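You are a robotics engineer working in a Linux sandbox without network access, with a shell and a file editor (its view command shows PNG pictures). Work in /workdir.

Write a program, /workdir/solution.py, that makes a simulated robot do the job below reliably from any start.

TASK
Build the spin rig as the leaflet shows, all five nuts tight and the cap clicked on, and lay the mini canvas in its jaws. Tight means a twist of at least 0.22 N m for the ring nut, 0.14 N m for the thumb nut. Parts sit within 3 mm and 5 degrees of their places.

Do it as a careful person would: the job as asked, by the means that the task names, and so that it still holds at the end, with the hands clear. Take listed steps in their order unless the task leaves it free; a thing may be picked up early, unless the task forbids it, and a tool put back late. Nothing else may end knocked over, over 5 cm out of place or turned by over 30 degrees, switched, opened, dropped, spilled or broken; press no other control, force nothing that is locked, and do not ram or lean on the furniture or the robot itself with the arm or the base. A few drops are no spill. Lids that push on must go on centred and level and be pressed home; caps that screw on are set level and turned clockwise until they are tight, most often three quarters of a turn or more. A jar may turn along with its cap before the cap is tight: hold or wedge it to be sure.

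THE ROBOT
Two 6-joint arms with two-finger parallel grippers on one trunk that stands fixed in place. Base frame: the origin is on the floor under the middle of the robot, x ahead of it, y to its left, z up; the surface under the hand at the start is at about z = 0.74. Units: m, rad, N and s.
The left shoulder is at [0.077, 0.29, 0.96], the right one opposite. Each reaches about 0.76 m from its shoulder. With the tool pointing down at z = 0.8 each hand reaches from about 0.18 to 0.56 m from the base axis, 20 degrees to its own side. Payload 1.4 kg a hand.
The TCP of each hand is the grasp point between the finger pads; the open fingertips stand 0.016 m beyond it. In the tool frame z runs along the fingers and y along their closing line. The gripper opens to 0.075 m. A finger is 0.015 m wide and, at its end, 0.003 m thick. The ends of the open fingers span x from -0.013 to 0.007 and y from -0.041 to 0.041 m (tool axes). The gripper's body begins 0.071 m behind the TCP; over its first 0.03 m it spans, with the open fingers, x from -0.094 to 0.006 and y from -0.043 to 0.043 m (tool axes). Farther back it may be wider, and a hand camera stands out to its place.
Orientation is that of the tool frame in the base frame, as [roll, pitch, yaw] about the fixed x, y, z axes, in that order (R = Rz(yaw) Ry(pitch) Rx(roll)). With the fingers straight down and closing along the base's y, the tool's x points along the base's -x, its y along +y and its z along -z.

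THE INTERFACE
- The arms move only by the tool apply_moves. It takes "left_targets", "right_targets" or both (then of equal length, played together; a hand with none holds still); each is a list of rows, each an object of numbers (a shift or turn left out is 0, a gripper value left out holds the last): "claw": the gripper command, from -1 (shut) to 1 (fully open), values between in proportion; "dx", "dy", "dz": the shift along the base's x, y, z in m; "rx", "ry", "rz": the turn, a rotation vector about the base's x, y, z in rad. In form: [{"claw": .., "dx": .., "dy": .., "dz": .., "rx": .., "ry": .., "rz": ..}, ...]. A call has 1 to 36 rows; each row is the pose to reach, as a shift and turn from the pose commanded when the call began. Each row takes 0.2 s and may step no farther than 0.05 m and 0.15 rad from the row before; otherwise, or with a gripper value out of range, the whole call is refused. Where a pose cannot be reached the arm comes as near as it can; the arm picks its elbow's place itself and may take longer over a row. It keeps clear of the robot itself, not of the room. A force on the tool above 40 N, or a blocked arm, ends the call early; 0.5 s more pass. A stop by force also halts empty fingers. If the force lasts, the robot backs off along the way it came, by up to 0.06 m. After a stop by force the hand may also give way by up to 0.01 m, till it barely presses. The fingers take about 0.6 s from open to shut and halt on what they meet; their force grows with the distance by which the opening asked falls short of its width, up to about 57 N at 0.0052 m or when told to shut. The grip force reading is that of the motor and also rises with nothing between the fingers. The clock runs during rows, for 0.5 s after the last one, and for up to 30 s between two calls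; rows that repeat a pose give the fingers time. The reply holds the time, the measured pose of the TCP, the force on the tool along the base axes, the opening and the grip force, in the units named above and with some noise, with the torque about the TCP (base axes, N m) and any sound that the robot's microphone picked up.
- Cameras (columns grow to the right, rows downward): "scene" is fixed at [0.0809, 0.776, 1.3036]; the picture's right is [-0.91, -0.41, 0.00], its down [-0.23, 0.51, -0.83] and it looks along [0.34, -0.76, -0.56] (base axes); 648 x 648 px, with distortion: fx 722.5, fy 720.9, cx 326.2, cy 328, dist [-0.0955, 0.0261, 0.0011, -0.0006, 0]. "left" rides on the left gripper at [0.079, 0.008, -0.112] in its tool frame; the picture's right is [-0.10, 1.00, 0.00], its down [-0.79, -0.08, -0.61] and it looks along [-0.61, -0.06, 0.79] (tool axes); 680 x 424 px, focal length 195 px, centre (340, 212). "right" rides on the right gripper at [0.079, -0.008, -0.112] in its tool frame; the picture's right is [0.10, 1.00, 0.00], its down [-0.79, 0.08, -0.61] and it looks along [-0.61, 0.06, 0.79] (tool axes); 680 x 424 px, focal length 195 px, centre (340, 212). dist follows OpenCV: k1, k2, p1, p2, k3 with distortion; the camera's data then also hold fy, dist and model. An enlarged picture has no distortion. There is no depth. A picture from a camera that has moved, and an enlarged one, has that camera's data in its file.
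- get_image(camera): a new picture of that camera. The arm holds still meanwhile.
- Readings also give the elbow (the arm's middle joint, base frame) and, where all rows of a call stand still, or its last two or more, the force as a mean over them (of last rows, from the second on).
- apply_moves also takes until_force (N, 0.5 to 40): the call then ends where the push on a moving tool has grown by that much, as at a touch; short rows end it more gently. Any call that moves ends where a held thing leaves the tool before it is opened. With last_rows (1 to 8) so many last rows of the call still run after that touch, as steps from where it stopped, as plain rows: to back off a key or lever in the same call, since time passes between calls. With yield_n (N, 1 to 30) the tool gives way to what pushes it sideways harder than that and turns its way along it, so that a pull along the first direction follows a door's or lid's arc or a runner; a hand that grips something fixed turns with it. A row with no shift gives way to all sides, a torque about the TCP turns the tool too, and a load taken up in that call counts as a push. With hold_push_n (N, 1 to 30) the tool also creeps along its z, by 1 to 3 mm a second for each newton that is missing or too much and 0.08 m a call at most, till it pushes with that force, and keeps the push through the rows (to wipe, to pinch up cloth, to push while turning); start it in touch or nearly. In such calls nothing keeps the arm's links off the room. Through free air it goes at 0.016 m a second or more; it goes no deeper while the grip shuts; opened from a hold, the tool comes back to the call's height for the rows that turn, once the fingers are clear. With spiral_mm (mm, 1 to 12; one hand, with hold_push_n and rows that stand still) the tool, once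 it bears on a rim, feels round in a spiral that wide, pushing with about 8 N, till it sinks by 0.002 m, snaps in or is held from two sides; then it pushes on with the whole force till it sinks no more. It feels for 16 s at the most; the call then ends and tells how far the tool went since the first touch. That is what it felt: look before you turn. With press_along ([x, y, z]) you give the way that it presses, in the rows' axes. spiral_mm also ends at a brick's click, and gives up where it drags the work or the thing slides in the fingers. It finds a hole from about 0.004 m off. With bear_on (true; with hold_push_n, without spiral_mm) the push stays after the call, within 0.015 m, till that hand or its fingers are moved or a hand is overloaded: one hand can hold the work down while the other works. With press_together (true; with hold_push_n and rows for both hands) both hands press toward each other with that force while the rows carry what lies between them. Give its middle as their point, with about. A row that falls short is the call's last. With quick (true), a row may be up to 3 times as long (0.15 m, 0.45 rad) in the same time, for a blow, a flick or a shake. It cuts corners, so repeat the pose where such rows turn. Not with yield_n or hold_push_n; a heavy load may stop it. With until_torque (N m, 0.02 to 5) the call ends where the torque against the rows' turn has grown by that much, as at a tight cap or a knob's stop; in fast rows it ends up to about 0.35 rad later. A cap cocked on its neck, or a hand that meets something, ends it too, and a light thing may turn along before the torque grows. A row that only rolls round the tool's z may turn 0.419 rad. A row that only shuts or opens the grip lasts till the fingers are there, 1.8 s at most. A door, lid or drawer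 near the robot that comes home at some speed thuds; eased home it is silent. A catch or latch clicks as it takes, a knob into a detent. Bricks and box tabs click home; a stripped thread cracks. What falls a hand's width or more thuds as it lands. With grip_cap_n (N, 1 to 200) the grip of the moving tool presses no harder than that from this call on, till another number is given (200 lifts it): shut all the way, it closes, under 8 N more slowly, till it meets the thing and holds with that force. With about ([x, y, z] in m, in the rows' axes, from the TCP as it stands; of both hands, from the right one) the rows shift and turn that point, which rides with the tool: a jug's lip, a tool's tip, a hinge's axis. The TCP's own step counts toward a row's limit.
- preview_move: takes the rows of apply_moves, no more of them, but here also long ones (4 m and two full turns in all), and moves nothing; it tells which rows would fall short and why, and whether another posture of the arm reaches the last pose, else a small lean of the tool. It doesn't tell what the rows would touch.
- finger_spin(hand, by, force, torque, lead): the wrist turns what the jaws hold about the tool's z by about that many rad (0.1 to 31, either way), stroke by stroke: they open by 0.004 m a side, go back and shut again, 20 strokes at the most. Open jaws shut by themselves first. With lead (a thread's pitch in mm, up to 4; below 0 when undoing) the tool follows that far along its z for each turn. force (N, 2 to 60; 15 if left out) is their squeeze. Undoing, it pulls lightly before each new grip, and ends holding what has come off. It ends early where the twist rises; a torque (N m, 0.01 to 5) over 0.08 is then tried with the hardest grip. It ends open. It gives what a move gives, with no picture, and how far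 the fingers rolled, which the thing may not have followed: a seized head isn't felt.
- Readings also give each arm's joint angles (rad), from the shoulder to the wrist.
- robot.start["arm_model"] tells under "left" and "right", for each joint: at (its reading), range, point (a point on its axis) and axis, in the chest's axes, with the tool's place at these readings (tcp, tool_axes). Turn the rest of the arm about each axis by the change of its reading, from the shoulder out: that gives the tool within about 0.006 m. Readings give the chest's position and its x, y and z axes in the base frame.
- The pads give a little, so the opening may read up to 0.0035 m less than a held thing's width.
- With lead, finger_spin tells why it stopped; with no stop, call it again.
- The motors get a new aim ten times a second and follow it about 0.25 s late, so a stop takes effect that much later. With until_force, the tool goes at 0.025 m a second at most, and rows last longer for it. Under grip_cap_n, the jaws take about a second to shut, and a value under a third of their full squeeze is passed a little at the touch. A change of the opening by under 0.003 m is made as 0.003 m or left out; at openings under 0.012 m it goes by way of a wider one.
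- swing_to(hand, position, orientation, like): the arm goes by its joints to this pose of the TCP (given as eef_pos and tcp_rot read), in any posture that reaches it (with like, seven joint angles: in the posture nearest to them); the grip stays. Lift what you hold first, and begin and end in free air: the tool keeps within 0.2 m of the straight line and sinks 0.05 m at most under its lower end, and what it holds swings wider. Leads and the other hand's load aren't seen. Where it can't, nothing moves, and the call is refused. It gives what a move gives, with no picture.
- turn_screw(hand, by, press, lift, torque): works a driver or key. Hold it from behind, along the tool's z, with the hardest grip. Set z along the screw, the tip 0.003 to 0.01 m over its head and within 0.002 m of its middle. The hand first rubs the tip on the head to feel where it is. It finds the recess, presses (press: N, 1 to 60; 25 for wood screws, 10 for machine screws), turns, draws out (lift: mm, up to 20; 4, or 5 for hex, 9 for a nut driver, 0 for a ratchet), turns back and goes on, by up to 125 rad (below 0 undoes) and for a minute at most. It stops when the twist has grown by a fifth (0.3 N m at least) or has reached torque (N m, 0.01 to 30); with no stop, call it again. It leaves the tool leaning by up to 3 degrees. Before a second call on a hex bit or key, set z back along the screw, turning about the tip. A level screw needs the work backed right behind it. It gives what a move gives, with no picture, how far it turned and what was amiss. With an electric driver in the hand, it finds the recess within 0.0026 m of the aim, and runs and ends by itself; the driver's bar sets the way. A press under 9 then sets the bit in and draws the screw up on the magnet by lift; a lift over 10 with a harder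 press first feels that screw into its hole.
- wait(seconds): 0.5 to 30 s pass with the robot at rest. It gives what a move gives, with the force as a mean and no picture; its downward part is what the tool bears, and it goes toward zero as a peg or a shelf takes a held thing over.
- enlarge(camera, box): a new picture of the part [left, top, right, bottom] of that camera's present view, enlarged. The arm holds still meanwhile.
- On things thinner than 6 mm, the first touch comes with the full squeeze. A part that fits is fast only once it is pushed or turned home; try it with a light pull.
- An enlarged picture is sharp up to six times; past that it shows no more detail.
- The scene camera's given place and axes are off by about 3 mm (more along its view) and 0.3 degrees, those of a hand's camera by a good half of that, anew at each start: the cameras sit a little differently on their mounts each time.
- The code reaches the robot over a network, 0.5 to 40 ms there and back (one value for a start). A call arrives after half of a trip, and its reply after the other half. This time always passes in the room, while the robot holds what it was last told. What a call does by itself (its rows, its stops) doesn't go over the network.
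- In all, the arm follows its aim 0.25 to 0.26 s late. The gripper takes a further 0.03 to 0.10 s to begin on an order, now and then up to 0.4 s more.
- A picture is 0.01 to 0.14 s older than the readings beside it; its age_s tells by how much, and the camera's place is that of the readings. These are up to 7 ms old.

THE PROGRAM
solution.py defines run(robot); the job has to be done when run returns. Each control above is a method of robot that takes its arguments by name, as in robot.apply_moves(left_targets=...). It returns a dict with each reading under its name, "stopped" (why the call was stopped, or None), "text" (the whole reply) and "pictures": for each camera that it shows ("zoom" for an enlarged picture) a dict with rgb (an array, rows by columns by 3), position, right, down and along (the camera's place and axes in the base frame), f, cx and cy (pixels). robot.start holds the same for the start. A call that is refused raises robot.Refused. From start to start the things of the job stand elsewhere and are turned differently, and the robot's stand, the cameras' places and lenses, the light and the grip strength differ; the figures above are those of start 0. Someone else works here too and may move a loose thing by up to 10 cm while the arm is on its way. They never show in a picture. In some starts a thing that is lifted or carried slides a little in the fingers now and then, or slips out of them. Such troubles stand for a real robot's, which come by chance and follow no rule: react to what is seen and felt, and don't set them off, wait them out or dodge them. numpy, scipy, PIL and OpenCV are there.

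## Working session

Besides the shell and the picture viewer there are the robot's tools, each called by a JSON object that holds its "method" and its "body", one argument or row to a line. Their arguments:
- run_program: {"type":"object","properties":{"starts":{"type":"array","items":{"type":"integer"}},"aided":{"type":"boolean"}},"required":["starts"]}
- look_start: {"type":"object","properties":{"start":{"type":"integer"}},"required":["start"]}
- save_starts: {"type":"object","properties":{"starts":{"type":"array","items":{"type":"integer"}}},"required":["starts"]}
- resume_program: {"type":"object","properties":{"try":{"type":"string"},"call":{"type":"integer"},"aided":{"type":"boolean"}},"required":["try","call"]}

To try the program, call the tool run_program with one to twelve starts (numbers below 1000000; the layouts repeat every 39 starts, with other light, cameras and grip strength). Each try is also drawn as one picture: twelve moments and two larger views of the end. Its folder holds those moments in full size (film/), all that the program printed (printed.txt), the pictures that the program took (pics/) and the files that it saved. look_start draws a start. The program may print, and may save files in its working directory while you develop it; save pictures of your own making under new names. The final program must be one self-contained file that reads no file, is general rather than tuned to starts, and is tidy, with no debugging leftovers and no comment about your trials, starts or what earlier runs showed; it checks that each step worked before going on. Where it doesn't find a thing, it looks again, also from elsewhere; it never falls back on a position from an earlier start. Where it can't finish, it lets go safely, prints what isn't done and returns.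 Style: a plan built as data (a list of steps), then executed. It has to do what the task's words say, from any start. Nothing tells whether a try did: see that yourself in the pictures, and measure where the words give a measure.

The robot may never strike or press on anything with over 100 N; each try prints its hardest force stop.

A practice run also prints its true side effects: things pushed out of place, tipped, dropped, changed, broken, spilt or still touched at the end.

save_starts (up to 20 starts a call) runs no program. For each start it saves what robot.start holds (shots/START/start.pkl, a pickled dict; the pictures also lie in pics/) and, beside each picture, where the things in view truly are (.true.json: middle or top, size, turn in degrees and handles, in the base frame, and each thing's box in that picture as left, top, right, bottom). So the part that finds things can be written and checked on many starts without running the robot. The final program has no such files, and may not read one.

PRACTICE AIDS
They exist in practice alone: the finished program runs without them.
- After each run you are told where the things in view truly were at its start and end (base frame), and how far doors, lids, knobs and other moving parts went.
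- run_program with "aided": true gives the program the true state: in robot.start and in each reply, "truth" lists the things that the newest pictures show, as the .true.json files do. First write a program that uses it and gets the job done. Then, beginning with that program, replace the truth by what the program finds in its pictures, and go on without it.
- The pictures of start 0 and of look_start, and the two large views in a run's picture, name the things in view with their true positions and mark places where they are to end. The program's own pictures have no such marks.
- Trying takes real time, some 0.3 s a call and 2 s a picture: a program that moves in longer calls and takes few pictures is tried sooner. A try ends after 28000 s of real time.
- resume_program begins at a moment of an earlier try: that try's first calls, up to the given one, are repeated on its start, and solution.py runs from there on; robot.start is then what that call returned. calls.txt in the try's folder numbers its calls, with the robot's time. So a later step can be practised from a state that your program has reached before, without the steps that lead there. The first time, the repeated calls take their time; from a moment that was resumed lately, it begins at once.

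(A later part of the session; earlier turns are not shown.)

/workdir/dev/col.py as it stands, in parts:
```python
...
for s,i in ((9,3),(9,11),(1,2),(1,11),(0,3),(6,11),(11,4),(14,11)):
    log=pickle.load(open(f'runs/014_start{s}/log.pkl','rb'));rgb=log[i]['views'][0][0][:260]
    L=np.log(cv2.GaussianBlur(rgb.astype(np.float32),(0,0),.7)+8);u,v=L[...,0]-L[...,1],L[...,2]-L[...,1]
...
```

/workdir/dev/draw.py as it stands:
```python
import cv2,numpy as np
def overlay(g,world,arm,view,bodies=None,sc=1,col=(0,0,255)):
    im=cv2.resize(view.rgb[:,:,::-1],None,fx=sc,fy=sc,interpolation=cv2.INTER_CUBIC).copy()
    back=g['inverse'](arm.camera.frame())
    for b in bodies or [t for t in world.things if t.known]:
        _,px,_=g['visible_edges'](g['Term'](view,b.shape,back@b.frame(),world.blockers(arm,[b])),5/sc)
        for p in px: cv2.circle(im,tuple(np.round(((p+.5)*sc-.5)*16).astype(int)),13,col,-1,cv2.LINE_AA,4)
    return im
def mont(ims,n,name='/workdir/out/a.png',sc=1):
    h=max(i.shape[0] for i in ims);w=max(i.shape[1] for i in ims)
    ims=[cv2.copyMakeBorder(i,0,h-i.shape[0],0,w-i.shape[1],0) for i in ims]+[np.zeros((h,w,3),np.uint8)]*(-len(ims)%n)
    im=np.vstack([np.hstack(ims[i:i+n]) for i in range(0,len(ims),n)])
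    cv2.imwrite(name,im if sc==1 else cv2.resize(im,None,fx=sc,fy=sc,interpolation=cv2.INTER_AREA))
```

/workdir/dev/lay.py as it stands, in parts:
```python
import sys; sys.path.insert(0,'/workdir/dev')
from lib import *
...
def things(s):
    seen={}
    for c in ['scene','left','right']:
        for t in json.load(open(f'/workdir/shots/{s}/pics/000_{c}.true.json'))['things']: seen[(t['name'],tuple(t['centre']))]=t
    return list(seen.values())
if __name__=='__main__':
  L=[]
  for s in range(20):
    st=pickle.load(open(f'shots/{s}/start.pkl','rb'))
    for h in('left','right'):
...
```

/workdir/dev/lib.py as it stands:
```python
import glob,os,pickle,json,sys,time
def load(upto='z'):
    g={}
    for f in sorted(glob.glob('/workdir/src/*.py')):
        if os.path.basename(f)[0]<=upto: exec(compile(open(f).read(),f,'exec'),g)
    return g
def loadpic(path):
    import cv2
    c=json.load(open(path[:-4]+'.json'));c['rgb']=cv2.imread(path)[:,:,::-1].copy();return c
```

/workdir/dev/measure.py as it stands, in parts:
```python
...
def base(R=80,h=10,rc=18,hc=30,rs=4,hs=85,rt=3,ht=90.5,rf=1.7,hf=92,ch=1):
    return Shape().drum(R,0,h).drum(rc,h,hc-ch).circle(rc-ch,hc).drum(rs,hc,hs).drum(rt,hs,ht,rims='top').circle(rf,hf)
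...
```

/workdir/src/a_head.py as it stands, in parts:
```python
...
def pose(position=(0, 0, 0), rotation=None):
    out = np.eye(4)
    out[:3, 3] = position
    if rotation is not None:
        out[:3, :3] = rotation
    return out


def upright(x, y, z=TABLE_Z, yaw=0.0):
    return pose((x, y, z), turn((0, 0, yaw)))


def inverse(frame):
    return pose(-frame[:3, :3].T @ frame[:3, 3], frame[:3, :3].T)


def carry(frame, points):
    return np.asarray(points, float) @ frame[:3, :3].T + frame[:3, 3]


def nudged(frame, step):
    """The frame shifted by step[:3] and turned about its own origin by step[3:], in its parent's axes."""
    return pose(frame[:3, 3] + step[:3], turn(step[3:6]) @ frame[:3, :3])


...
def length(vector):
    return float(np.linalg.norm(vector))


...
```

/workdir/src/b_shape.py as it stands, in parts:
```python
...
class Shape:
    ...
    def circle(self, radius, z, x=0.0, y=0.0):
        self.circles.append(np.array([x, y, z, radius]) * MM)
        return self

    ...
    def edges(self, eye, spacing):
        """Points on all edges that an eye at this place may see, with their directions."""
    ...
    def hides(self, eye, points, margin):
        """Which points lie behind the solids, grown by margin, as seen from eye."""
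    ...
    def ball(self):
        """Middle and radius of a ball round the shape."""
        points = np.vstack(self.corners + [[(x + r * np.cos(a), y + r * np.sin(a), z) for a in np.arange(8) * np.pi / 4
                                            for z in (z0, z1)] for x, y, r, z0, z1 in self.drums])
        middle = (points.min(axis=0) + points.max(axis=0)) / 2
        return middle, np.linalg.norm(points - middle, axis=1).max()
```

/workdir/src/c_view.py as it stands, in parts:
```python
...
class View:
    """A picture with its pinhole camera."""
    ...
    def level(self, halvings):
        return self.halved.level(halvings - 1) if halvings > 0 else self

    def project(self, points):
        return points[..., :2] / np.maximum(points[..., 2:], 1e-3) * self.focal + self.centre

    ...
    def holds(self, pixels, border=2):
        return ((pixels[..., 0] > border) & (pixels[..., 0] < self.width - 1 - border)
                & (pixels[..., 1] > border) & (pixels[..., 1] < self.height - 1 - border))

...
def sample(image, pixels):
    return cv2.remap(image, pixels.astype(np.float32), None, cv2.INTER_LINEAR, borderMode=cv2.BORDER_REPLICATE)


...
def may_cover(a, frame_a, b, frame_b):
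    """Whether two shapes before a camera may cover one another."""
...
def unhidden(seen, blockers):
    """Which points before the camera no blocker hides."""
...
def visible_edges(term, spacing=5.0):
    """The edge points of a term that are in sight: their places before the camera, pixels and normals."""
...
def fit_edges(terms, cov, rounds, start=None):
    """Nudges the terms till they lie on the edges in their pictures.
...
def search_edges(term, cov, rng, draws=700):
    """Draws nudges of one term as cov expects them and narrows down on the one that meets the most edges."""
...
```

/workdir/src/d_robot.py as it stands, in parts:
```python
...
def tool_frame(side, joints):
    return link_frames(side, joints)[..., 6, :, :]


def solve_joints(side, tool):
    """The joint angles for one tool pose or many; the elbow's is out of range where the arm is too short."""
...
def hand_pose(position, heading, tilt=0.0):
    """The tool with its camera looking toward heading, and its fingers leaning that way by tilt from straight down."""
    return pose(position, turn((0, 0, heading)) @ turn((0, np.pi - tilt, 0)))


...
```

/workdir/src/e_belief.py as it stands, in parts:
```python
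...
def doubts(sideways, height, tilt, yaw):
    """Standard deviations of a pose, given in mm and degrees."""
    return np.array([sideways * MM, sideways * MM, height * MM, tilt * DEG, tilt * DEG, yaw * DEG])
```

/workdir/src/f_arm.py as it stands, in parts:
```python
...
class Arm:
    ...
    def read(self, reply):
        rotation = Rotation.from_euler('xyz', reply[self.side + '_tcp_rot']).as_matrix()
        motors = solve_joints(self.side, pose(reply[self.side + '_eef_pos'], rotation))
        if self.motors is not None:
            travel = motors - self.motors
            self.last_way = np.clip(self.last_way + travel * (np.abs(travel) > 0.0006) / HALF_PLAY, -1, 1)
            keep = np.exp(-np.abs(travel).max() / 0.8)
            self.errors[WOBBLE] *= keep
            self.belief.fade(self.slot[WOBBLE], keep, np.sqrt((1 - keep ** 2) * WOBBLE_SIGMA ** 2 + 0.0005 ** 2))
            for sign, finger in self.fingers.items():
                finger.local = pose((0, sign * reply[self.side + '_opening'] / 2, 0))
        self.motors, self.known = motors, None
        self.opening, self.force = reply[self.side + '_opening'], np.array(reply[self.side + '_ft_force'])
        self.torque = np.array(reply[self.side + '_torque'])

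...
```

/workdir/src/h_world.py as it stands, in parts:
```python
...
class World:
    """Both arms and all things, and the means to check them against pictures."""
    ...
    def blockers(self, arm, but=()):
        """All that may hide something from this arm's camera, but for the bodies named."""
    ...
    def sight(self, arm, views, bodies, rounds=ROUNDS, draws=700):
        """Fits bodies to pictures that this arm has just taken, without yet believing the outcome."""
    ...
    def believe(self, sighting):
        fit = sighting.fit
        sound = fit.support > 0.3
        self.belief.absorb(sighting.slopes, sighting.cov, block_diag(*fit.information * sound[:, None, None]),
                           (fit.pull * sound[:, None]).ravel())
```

View /workdir/out/a.png

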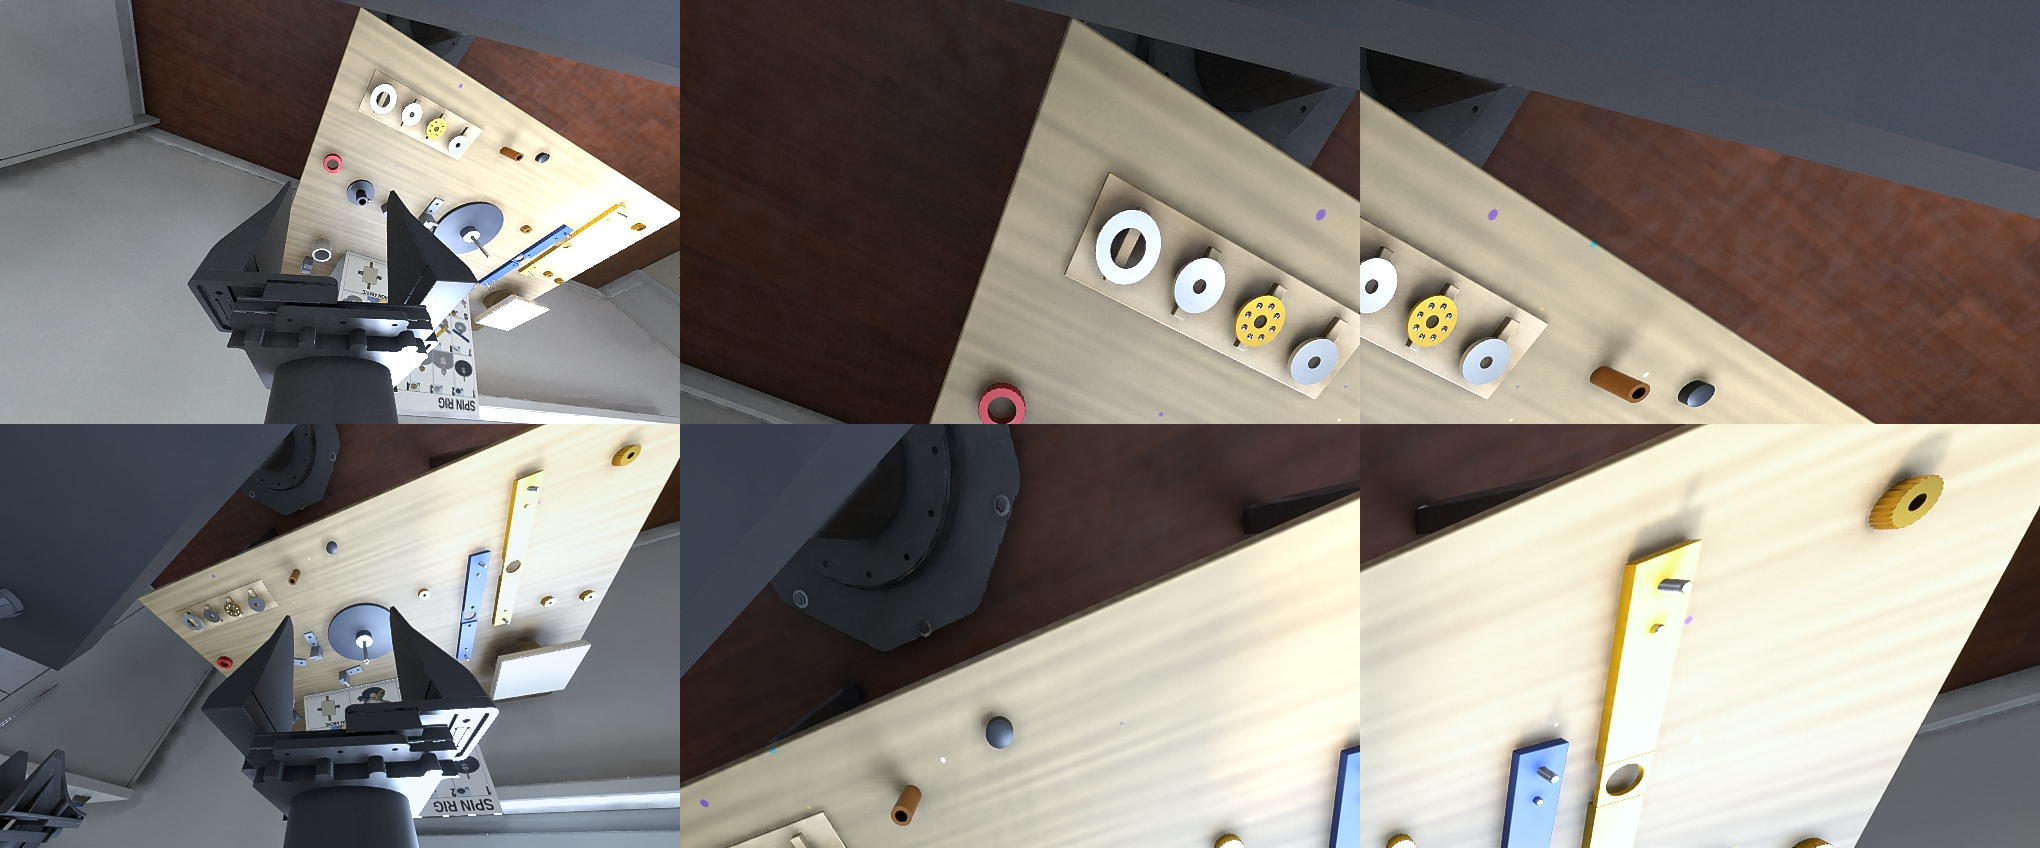

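```bash
cd /workdir; cat > src/i_find.py <<'EOF'
# ---------------------------------------------------------------- finding things anywhere on the table

WHOLE_TABLE = ((0.08, -0.66), (0.98, 0.72))
Guess = namedtuple('Guess', 'merit kind frame')


class Shot:
    """A picture with the pose of its camera and what stood in its way."""

    def __init__(self, view, camera, blockers):
        self.view, self.camera, self.blockers = view, camera, blockers

    @cached_property
    def open_sight(self):
        """For each pixel, whether it can show the table."""
        rows, columns = np.mgrid[2:self.view.height:4, 2:self.view.width:4]
        rays = self.view.rays(np.c_[columns.ravel(), rows.ravel()])
        depth = (self.camera[2, 3] - TABLE_Z) / np.maximum(-rays @ self.camera[2, :3], 0.1)
        free = unhidden(rays * 0.9 * depth[:, None], [item for item in self.blockers if item[0].ball[1] > 0.02])
        free = cv2.erode(free.reshape(rows.shape).astype(np.uint8), np.ones((3, 3), np.uint8), borderValue=0)
        return cv2.resize(free.astype(np.float32), (self.view.width, self.view.height))


class Sweep:
    """Lays pictures onto level planes over the table and slides the outlines of shapes across the edges there."""

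    def __init__(self, shots, cell, area=WHOLE_TABLE):
        self.shots, self.cell, self.corner = shots, cell, np.array(area[0])
        self.grid = np.stack(np.meshgrid(*[np.arange(a, b, cell) for a, b in zip(*area)], indexing='ij'), axis=-1)
        self.planes = {}

    def plane(self, height):
        """The edges at a height above the table, as the cosine and sine of twice their direction."""
        if height not in self.planes:
            total, weights = np.zeros(self.grid.shape, np.float32), np.full(self.grid.shape[:2], 0.1, np.float32)
            points = np.dstack([self.grid, np.full(self.grid.shape[:2], TABLE_Z + height)]).astype(np.float32)
            for shot in self.shots:
                back, rise = inverse(shot.camera).astype(np.float32), shot.camera[2, 3] - TABLE_Z - height
                seen = points @ back[:3, :3].T + back[:3, 3]
                view = shot.view.level(int(np.log2(max(self.cell * shot.view.focal / max(rise, 0.05), 1))))
                grain = seen[..., 2] / shot.view.focal * np.sqrt(np.sqrt(np.einsum('ijk,ijk->ij', seen, seen)) / max(rise, 0.01))
                weight = sample(shot.open_sight, shot.view.project(seen)) * (seen[..., 2] > 0.03) / (1 + (grain / self.cell) ** 4)
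                flat = sample(view.tone, view.project(seen))
                along_x, along_y = cv2.Sobel(flat, -1, 0, 1, scale=1 / 8), cv2.Sobel(flat, -1, 1, 0, scale=1 / 8)
                xx, yy, xy = (np.einsum('ijk,ijk->ij', a, b) for a, b in ((along_x, along_x), (along_y, along_y), (along_x, along_y)))
                share = weight / (xx + yy + 7.0 ** 2)
                total += np.dstack([(xx - yy) * share, 2 * xy * share])
                weights += weight
            self.planes[height] = total / weights[..., None]
        return self.planes[height]

    def response(self, shape, frame):
        """How well the level edges of a shape, standing so over the origin, are met at each place."""
        eye = carry(inverse(frame), (0, 0, 0.6))
        points, ways = shape.edges(eye, self.cell)
        keep = ~shape.hides(eye, points, -0.15 * MM) & (np.abs(ways @ frame[2, :3]) < 0.6)
        points, ways = carry(frame, points[keep]), ways[keep] @ frame[:3, :3].T
        double = 2 * np.arctan2(ways[:, 0], -ways[:, 1])
        heights = np.round(points[:, 2] / (2 * self.cell)) * 2 * self.cell
        half = int(np.abs(points[:, :2]).max() / self.cell) + 1
        cells = np.round(points[:, :2] / self.cell).astype(int) + half
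        total = np.zeros(self.grid.shape[:2], np.float32)
        for height in np.unique(heights):
            for channel, part in enumerate((np.cos(double), np.sin(double))):
                kernel = np.zeros((2 * half + 1,) * 2, np.float32)
                np.add.at(kernel, tuple(cells[heights == height].T), part[heights == height] / len(points))
                total += cv2.filter2D(self.plane(round(height, 4))[..., channel], -1, kernel, borderType=cv2.BORDER_CONSTANT)
        return total

    def guesses(self, kind, rest, count):
        """The likeliest places of a thing that lies on the table in this way."""
        radius = kind.shape.ball[1]
        span = 2 * np.pi if rest[2, 2] < 0.99 and rest[2, 2] > -0.99 else kind.period
        yaws = np.linspace(0, span, max(int(span * radius / (3.5 * self.cell)), 1), endpoint=False)
        best, best_yaw = np.full(self.grid.shape[:2], -1.0), np.zeros(self.grid.shape[:2])
        for yaw in yaws:
            response = self.response(kind.shape, upright(0, 0, 0, yaw) @ rest)
            best, best_yaw = np.maximum(best, response), np.where(response > best, yaw, best_yaw)
        found = []
        for _ in range(count):
            cell = np.unravel_index(best.argmax(), best.shape)
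            found.append(Guess(best[cell], kind, upright(*self.grid[cell], TABLE_Z, best_yaw[cell]) @ rest))
            best[np.linalg.norm(self.grid - self.grid[cell], axis=2) < min(0.8 * radius, 0.04)] = -1
        return [guess for guess in found if guess.merit > 0.06]


def tint(shots, shape, frame):
    """The colour of a thing against the table round it: its red, its blue and its brightness, as logarithms."""
    skin = shape.skin(max(shape.ball[1] / 12, 1.5 * MM))
    around = np.linspace(0, 2 * np.pi, 24)
    around = carry(frame, shape.ball[0]) * (1, 1, 0) + np.c_[np.cos(around), np.sin(around), 0 * around] * (shape.ball[1] + 0.015) + TABLE_Z * UP
    tints = []
    for shot in shots:
        back = inverse(shot.camera)
        colours = []
        for seen, own in ((carry(back @ frame, skin), -0.3 * MM), (carry(back, around), 0)):
            seen = seen[shot.view.holds(shot.view.project(seen)) & (seen[:, 2] > 0.03)]
            seen = seen[unhidden(seen, [(shape, back @ frame, own)] + shot.blockers)]
            if len(seen) > 5:
                logs = np.log(sample(shot.view.rgb, shot.view.project(seen)[None])[0] + 10.0)
                colours.append(np.median(np.c_[logs[:, 0] - logs[:, 1], logs[:, 2] - logs[:, 1], logs[:, 1]], axis=0))
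        if len(colours) == 2:
            tints.append(colours[0] - colours[1])
    return np.median(tints, axis=0) if tints else np.zeros(3)


def polish(shots, guess, sigma, rng):
    """Fits a guess to the pictures that show it best: its pose, the share of its edges that are met, and those pictures."""
    shape, sights = guess.kind.shape, []
    for shot in shots:
        frame = inverse(shot.camera) @ guess.frame
        if frame[2, 3] > 0.05 and (shape.ball[1] > 0.1 or shot.view.holds(shot.view.project(frame[:3, 3]))):
            term = Term(shot.view, shape, frame, [item for item in shot.blockers if may_cover(shape, frame, *item[:2])])
            sights.append((len(visible_edges(term)[0]), term, shot))
    sights = [sight for sight in sorted(sights, key=lambda sight: -sight[0])[:3] if sight[0] >= 14]
    if not sights:
        return guess.frame, 0.0, []
    _, terms, shots = zip(*sights)
    slopes = np.vstack([block_diag(shot.camera[:3, :3].T, shot.camera[:3, :3].T) for shot in shots])
    cov = slopes * sigma ** 2 @ slopes.T + np.diag(np.tile(doubts(0.9, 0.9, 0.15, 0.15) ** 2, len(terms)))
    start = None
    if shape.ball[1] > 0.07 or sigma[3] > 5 * DEG:
        start = cov[:, :6] @ np.linalg.solve(cov[:6, :6], search_edges(terms[0], cov[:6, :6], rng, 400))
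    fit = fit_edges(terms, cov, ((0, 4), (0, 3), (0, 2), (0, 2)), start)
    change = sigma ** 2 * (slopes.T @ np.linalg.solve(cov, fit.steps.ravel()))
    return nudged(guess.frame, change), fit.support @ fit.counts / max(fit.counts.sum(), 1), shots
EOF
cat > dev/det.py <<'EOF'
import sys; sys.path.insert(0,'/workdir/dev')
from lib import *
from draw import *
from lay import things
G=load('i');globals().update(G)
np.set_printoptions(suppress=True,linewidth=200,precision=2)
cv2.setNumThreads(1)
def fake(a,l):
    T=tool_frame(a.side,l['motors']);h=a.side
    a.read({h+'_tcp_rot':Rotation.from_matrix(T[:3,:3]).as_euler('xyz'),h+'_eef_pos':T[:3,3],h+'_opening':.075,h+'_ft_force':0,h+'_torque':0});a.last_way=l['way'];a.known=None
def prep(s,verbose=True):
    class R: start=pickle.load(open(f'shots/{s}/start.pkl','rb'))
    w=World(R);log=pickle.load(open(f'runs/014_start{s}/log.pkl','rb'));base=w.one(BASE);keep=[];ims=[]
    for a in w.arms:
        k=1 if a.side=='left' else -1
        fake(a,dict(motors=solve_joints(a.side,hand_pose((.24,.46*k,.98),.5*k)),way=np.zeros(6)))
    for a in w.arms:
        L=[l for l in log if l['side']==a.side];k=1 if a.side=='left' else -1
        fake(a,L[-1]);sg=w.sight(a,[View(*L[-1]['views'][0])],list(a.fingers.values()),rounds=((2,6),(2,3),(1,3),(0,3),(0,2)),draws=0);w.believe(sg)
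        o=[]
        for l in [L[i] for i in (2,0,3,1,4,5,6)]:
            fake(a,l);vs=[View(*v) for v in l['views']]
            if not base.known:
                sh=Shot(vs[0],a.camera.frame(),w.blockers(a));res=[]
                for g in Sweep([sh],.008).guesses(BASE,np.eye(4),3):
                    base.put(None,g.frame,doubts(10,.1,.03,0));sg=w.sight(a,vs[:1],[base],draws=1500);res.append((sg.support,g.merit,g.frame))
                print('first',[np.round(r[:2],2) for r in res]);base.put(None,max(res,key=lambda r:r[0])[2],doubts(10,.1,.03,0));base.known=True
            sg=w.sight(a,vs[:1],[base],draws=1500)
            if sg.support>.5 and sg.count>40: w.believe(sg)
            o.append('%.2f/%d:%.1f'%(sg.support,sg.count,length(sg.fit.steps[0,:3])*1000));keep.append((a,l,vs[0],a.errors[WOBBLE].copy()))
        if verbose: print(a.side,'fing',sg.support.round(2),*o,a.errors[:6]*1000)
        fake(a,dict(motors=solve_joints(a.side,hand_pose((.24,.46*k,.98),.5*k)),way=np.zeros(6)))
    shots=[];base.known=False
    for a in w.arms:
        k=1 if a.side=='left' else -1
        for b,l,v,wob in keep:
            if b is a: fake(a,l);a.errors[WOBBLE]=0;a.known=None;shots.append(Shot(v,a.camera.frame(),w.blockers(a)))
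        fake(a,dict(motors=solve_joints(a.side,hand_pose((.24,.46*k,.98),.5*k)),way=np.zeros(6)))
    print('base',base.frame()[:3,3]*1000,[t['centre'] for t in things(s) if 'base' in t['name']])
    return w,shots
def drawshot(sh,items):
    im=sh.view.rgb[:,:,::-1].copy()
    for shape,F in items:
        _,px,_=visible_edges(Term(sh.view,shape,inverse(sh.camera)@F,sh.blockers),3)
        for p in px: cv2.circle(im,tuple(np.round(p*16).astype(int)),10,(0,0,255),-1,cv2.LINE_AA,4)
    return im
if __name__=='__main__':
  for s in map(int,sys.argv[1:]):
    t0=time.time();w,shots=prep(s);print('t',time.time()-t0)
    pickle.dump([((sh.view.rgb,sh.view.focal,sh.view.centre),sh.camera) for sh in shots],open(f'out/shots{s}.pkl','wb'))
    fine,coarse=Sweep(shots,.002),Sweep(shots,.006);items=[];TT=things(s)
    for kind in (TABLE,STAND,BOARD)+KIT:
        t0=time.time();big=kind.shape.ball[1]>.07
        z={CANVAS.name:.047,WASHER.name:.012,CAGE.name:.012,WIDE_WASHER.name:.012}.get(kind.name,0)
        gs=(coarse if big else fine).guesses(kind,pose((0,0,z)),kind.count+2);t1=time.time();o=[]
        for i,g in enumerate(gs):
            sig=doubts(3,2,15,0) if z==.012 else doubts(15 if kind in(TABLE,STAND) else 5,.2,.05,3 if big else 7)
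            F,sup,ss=polish(shots,g,sig,w.rng);t=min(TT,key=lambda t:length(F[:2,3]-t['centre'][:2]));d=length(F[:2,3]-t['centre'][:2])
            o.append('%.2f/%.2f %s %s'%(g.merit,sup,'%s%.0f'%(t['name'].split()[-1],d*1000) if d<.02 else F[:2,3],tint(ss,kind.shape,F)))
            if i<kind.count: items.append((kind.shape,F))
        print(kind.name,'%.1f %.1f'%(t1-t0,time.time()-t1),' | '.join(o))
    mont([drawshot(shots[i],items) for i in (1,2,4,5,9,11)],3)
EOF
OMP_NUM_THREADS=1 OPENBLAS_NUM_THREADS=1 python dev/det.py 9
```

```text
first [array([0.97, 0.52]), array([0.43, 0.24]), array([0.36, 0.21])]
left fing 0.95 0.98/207:4.0 1.00/79:3.0 0.95/171:10.9 0.98/57:4.1 0.92/201:5.7 0.00/0:0.0 0.95/74:4.1 [  6.32  -5.09  -3.58  -0.36  36.01 -26.84]
right fing 0.96 0.93/160:13.7 0.93/175:3.6 0.93/175:6.0 0.88/145:1.4 0.97/207:3.7 0.00/0:0.0 0.96/100:3.5 [ -4.08  -7.73  -1.92 -11.79  33.9   31.45]
base [395.97 -88.34 740.  ] [[0.392, -0.085, 0.786]]
t 1.3221747875213623
table 1.2 0.3 0.40/0.92 [ 0.54 -0.1 ] [ 0.09 -0.19  0.42] | 0.35/0.66 [ 0.66 -0.02] [ 0.04 -0.1   0.3 ] | 0.32/0.45 [ 0.61 -0.25] [-0.02  0.03  0.33]
leaflet stand 0.6 0.3 0.39/0.41 [ 0.22 -0.04] [-0.05  0.04  0.16] | 0.38/0.38 [ 0.21 -0.09] [ 0.   -0.06 -0.09] | 0.37/0.39 [0.23 0.  ] [-0.05  0.01  0.03]
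washer board 0.2 0.2 0.23/0.43 [ 0.39 -0.31] [ 0.01 -0.   -0.11] | 0.23/0.63 washer17 [-0.03 -0.    0.19] | 0.23/0.37 [ 0.43 -0.36] [ 0.02 -0.04  0.24]
base 0.1 0.2 0.54/0.95 base5 [-0.18  0.4  -0.48] | 0.20/0.24 [0.31 0.04] [-0.04 -0.02  0.54] | 0.18/0.28 [0.7  0.13] [ 0.06 -0.11 -0.46]
bearing washer 0.8 0.1 0.68/0.85 washer4 [-0.09  0.25 -0.21] | 0.67/0.72 nut2 [ 0.82  0.11 -0.93] | 0.59/0.94 washer5 [-0.08  0.24 -0.15] | 0.54/0.92 cage5 [ 0.06 -0.29 -0.41]
ball cage 0.0 0.1 0.69/0.82 washer5 [-0.1   0.25 -0.21] | 0.59/0.95 washer6 [-0.07  0.23 -0.15] | 0.58/0.59 nut6 [ 0.83  0.13 -0.9 ]
bush 0.4 0.1 0.67/0.57 hub7 [-0.13  0.33 -1.41] | 0.63/0.80 bush5 [ 0.22 -0.23 -0.71] | 0.29/0.58 [ 0.25 -0.33] [-0.03 -0.    0.04]
splash sleeve 0.4 0.1 0.84/0.96 sleeve7 [-0.08  0.17 -0.24] | 0.38/0.54 washer3 [-0.04  0.06 -0.23] | 0.29/0.40 nut8 [ 0.05 -0.   -0.25]
hub 1.0 0.1 0.72/0.81 hub7 [-0.15  0.32 -1.01] | 0.24/0.40 sleeve14 [-0.07  0.14 -0.36] | 0.24/0.51 washer4 [-0.05  0.07 -0.24]
lower bar 0.3 0.3 0.34/0.89 bar4 [-0.25  0.52 -0.28] | 0.25/0.83 bar1 [-0.03 -0.15  0.  ] | 0.20/0.36 [ 0.6  -0.04] [ 0.11 -0.18  0.07]
upper bar 0.3 0.3 0.36/0.85 bar4 [-0.29  0.52 -0.27] | 0.31/0.90 bar1 [-0.02 -0.15  0.01] | 0.24/0.40 [ 0.6  -0.18] [ 0.05 -0.11 -0.48]
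wide washer 0.0 0.1 0.60/0.91 washer6 [-0.08  0.2  -0.19] | 0.60/0.77 nut4 [ 0.54  0.11 -0.66] | 0.46/0.53 sleeve10 [-0.06  0.11 -0.83]
ring nut 0.0 0.1 0.79/0.96 nut5 [ 0.54  0.07 -0.71] | 0.46/0.59 washer5 [-0.03  0.11 -0.13] | 0.42/0.53 washer6 [-0.04  0.19 -0.17]
cap 0.4 0.1 0.54/0.64 bar2 [ 0.01 -0.2   0.03] | 0.53/0.83 [0.38 0.04] [ 0.12 -0.5  -0.53] | 0.51/0.76 nut9 [ 0.94  0.19 -1.11]
jaw 5.3 0.2 0.42/0.89 jaw8 [-0.13  0.27 -0.18] | 0.42/0.92 jaw6 [-0.12  0.25 -0.16] | 0.40/0.75 jaw8 [-0.14  0.27 -0.12] | 0.29/0.49 [ 0.2  -0.37] [ 0.01 -0.04 -0.11] | 0.27/0.40 [0.3  0.15] [-0.01  0.07 -0.22] | 0.27/0.35 [ 0.39 -0.27] [ 0.01 -0.01 -0.07]
thumb nut 0.0 0.1 0.56/0.60 nut8 [ 0.98  0.19 -1.2 ] | 0.53/0.87 [0.38 0.04] [ 0.13 -0.45 -0.52] | 0.51/0.83 [ 0.53 -0.08] [ 0.05 -0.3  -0.26] | 0.49/0.57 bar3 [ 0.03 -0.13 -0.49] | 0.40/0.85 [0.51 0.3 ] [-0.03 -0.19 -0.07] | 0.35/0.70 washer7 [-0.    0.06 -0.14]
canvas 0.1 0.1 0.54/0.69 canvas3 [-0.09  0.16  0.41] | 0.28/0.41 [0.72 0.13] [-0.09  0.15 -0.09] | 0.25/0.32 [0.36 0.26] [-0.06 -0.    0.24]
```

View /workdir/out/a.png

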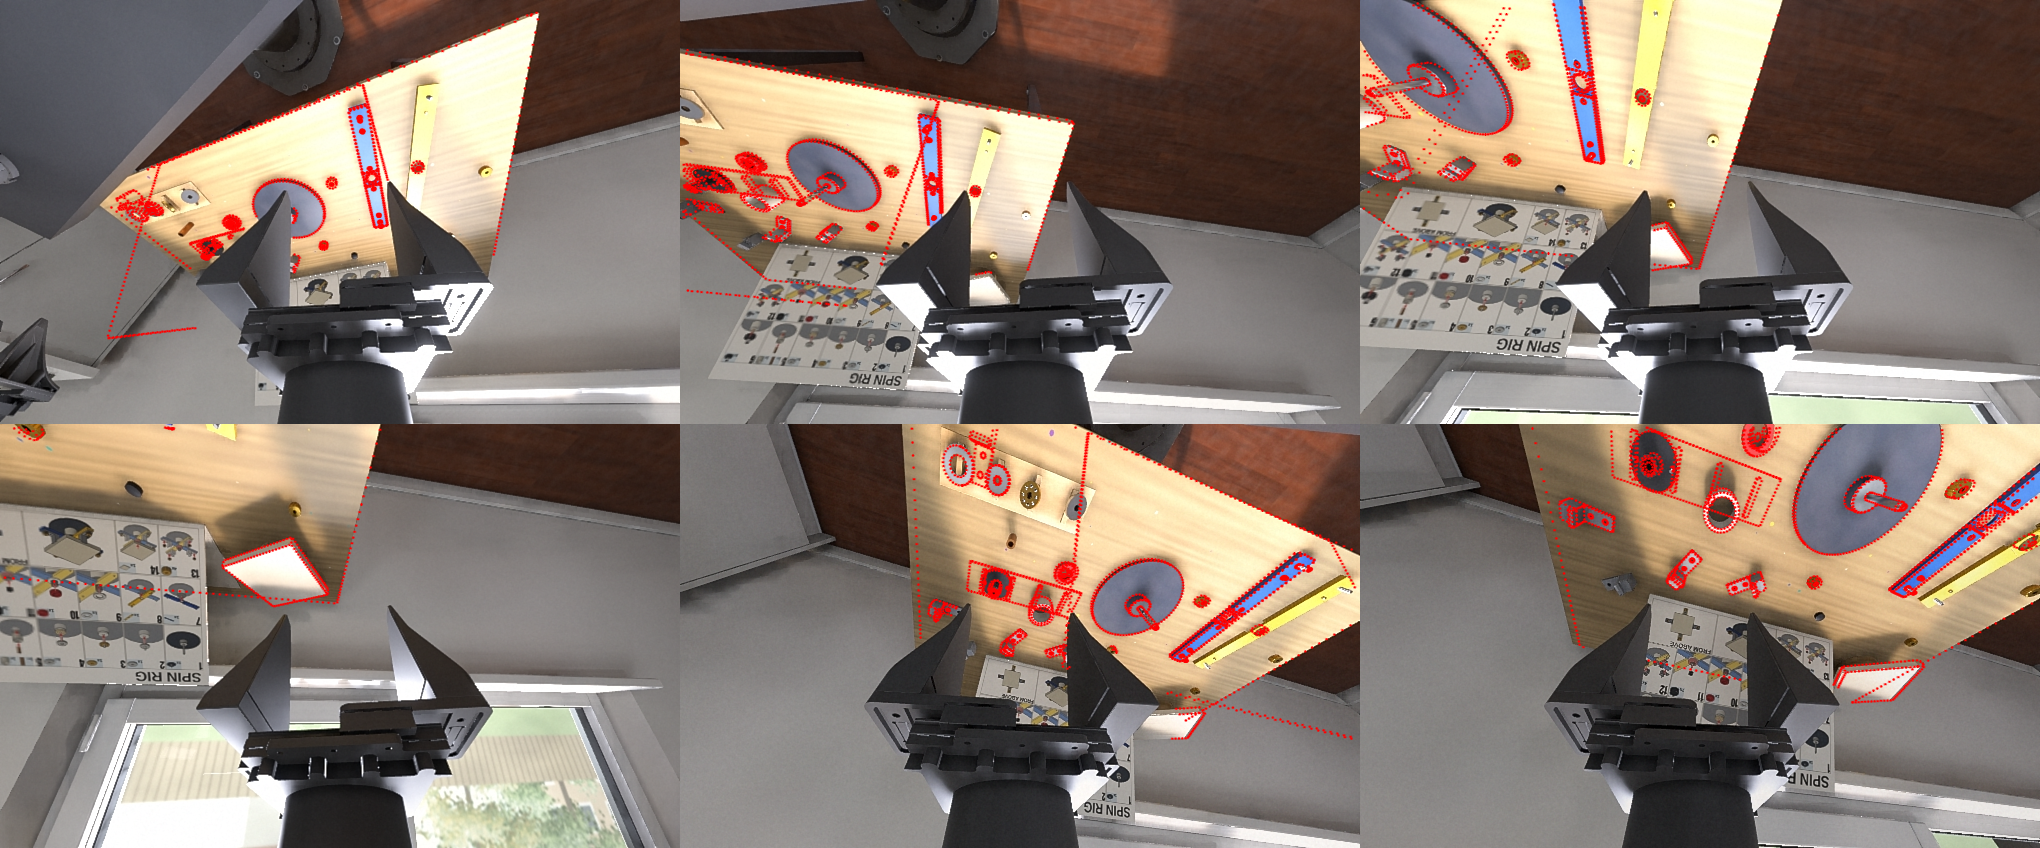

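```bash
cd /workdir; ls; ls src dev runs; wc -l src/*
```

```text
dev
out
pics
runs
shots
solution.py
src
start0
tools
dev:
__pycache__
an2.py
an3.py
an4.py
armerr.py
armfit.py
base0.py
c_view_old.py
col.py
det.py
draw.py
fing.py
fing2.py
lay.py
lib.py
measure.py
play.py

runs:
002_start0
003_start0
004_start0
005_start0
006_start0
007_start1
008_start1
009_start0
010_start0
011_start0
012_start0
012_start1
012_start6
013_start0
013_start1
013_start6
013_start9
014_start0
014_start1
014_start11
014_start14
014_start6
014_start9

src:
a_head.py
b_shape.py
c_view.py
d_robot.py
e_belief.py
f_arm.py
g_parts.py
h_world.py
i_find.py
   88 src/a_head.py
  130 src/b_shape.py
  162 src/c_view.py
   85 src/d_robot.py
   74 src/e_belief.py
  151 src/f_arm.py
   63 src/g_parts.py
   76 src/h_world.py
  126 src/i_find.py
  955 total
```

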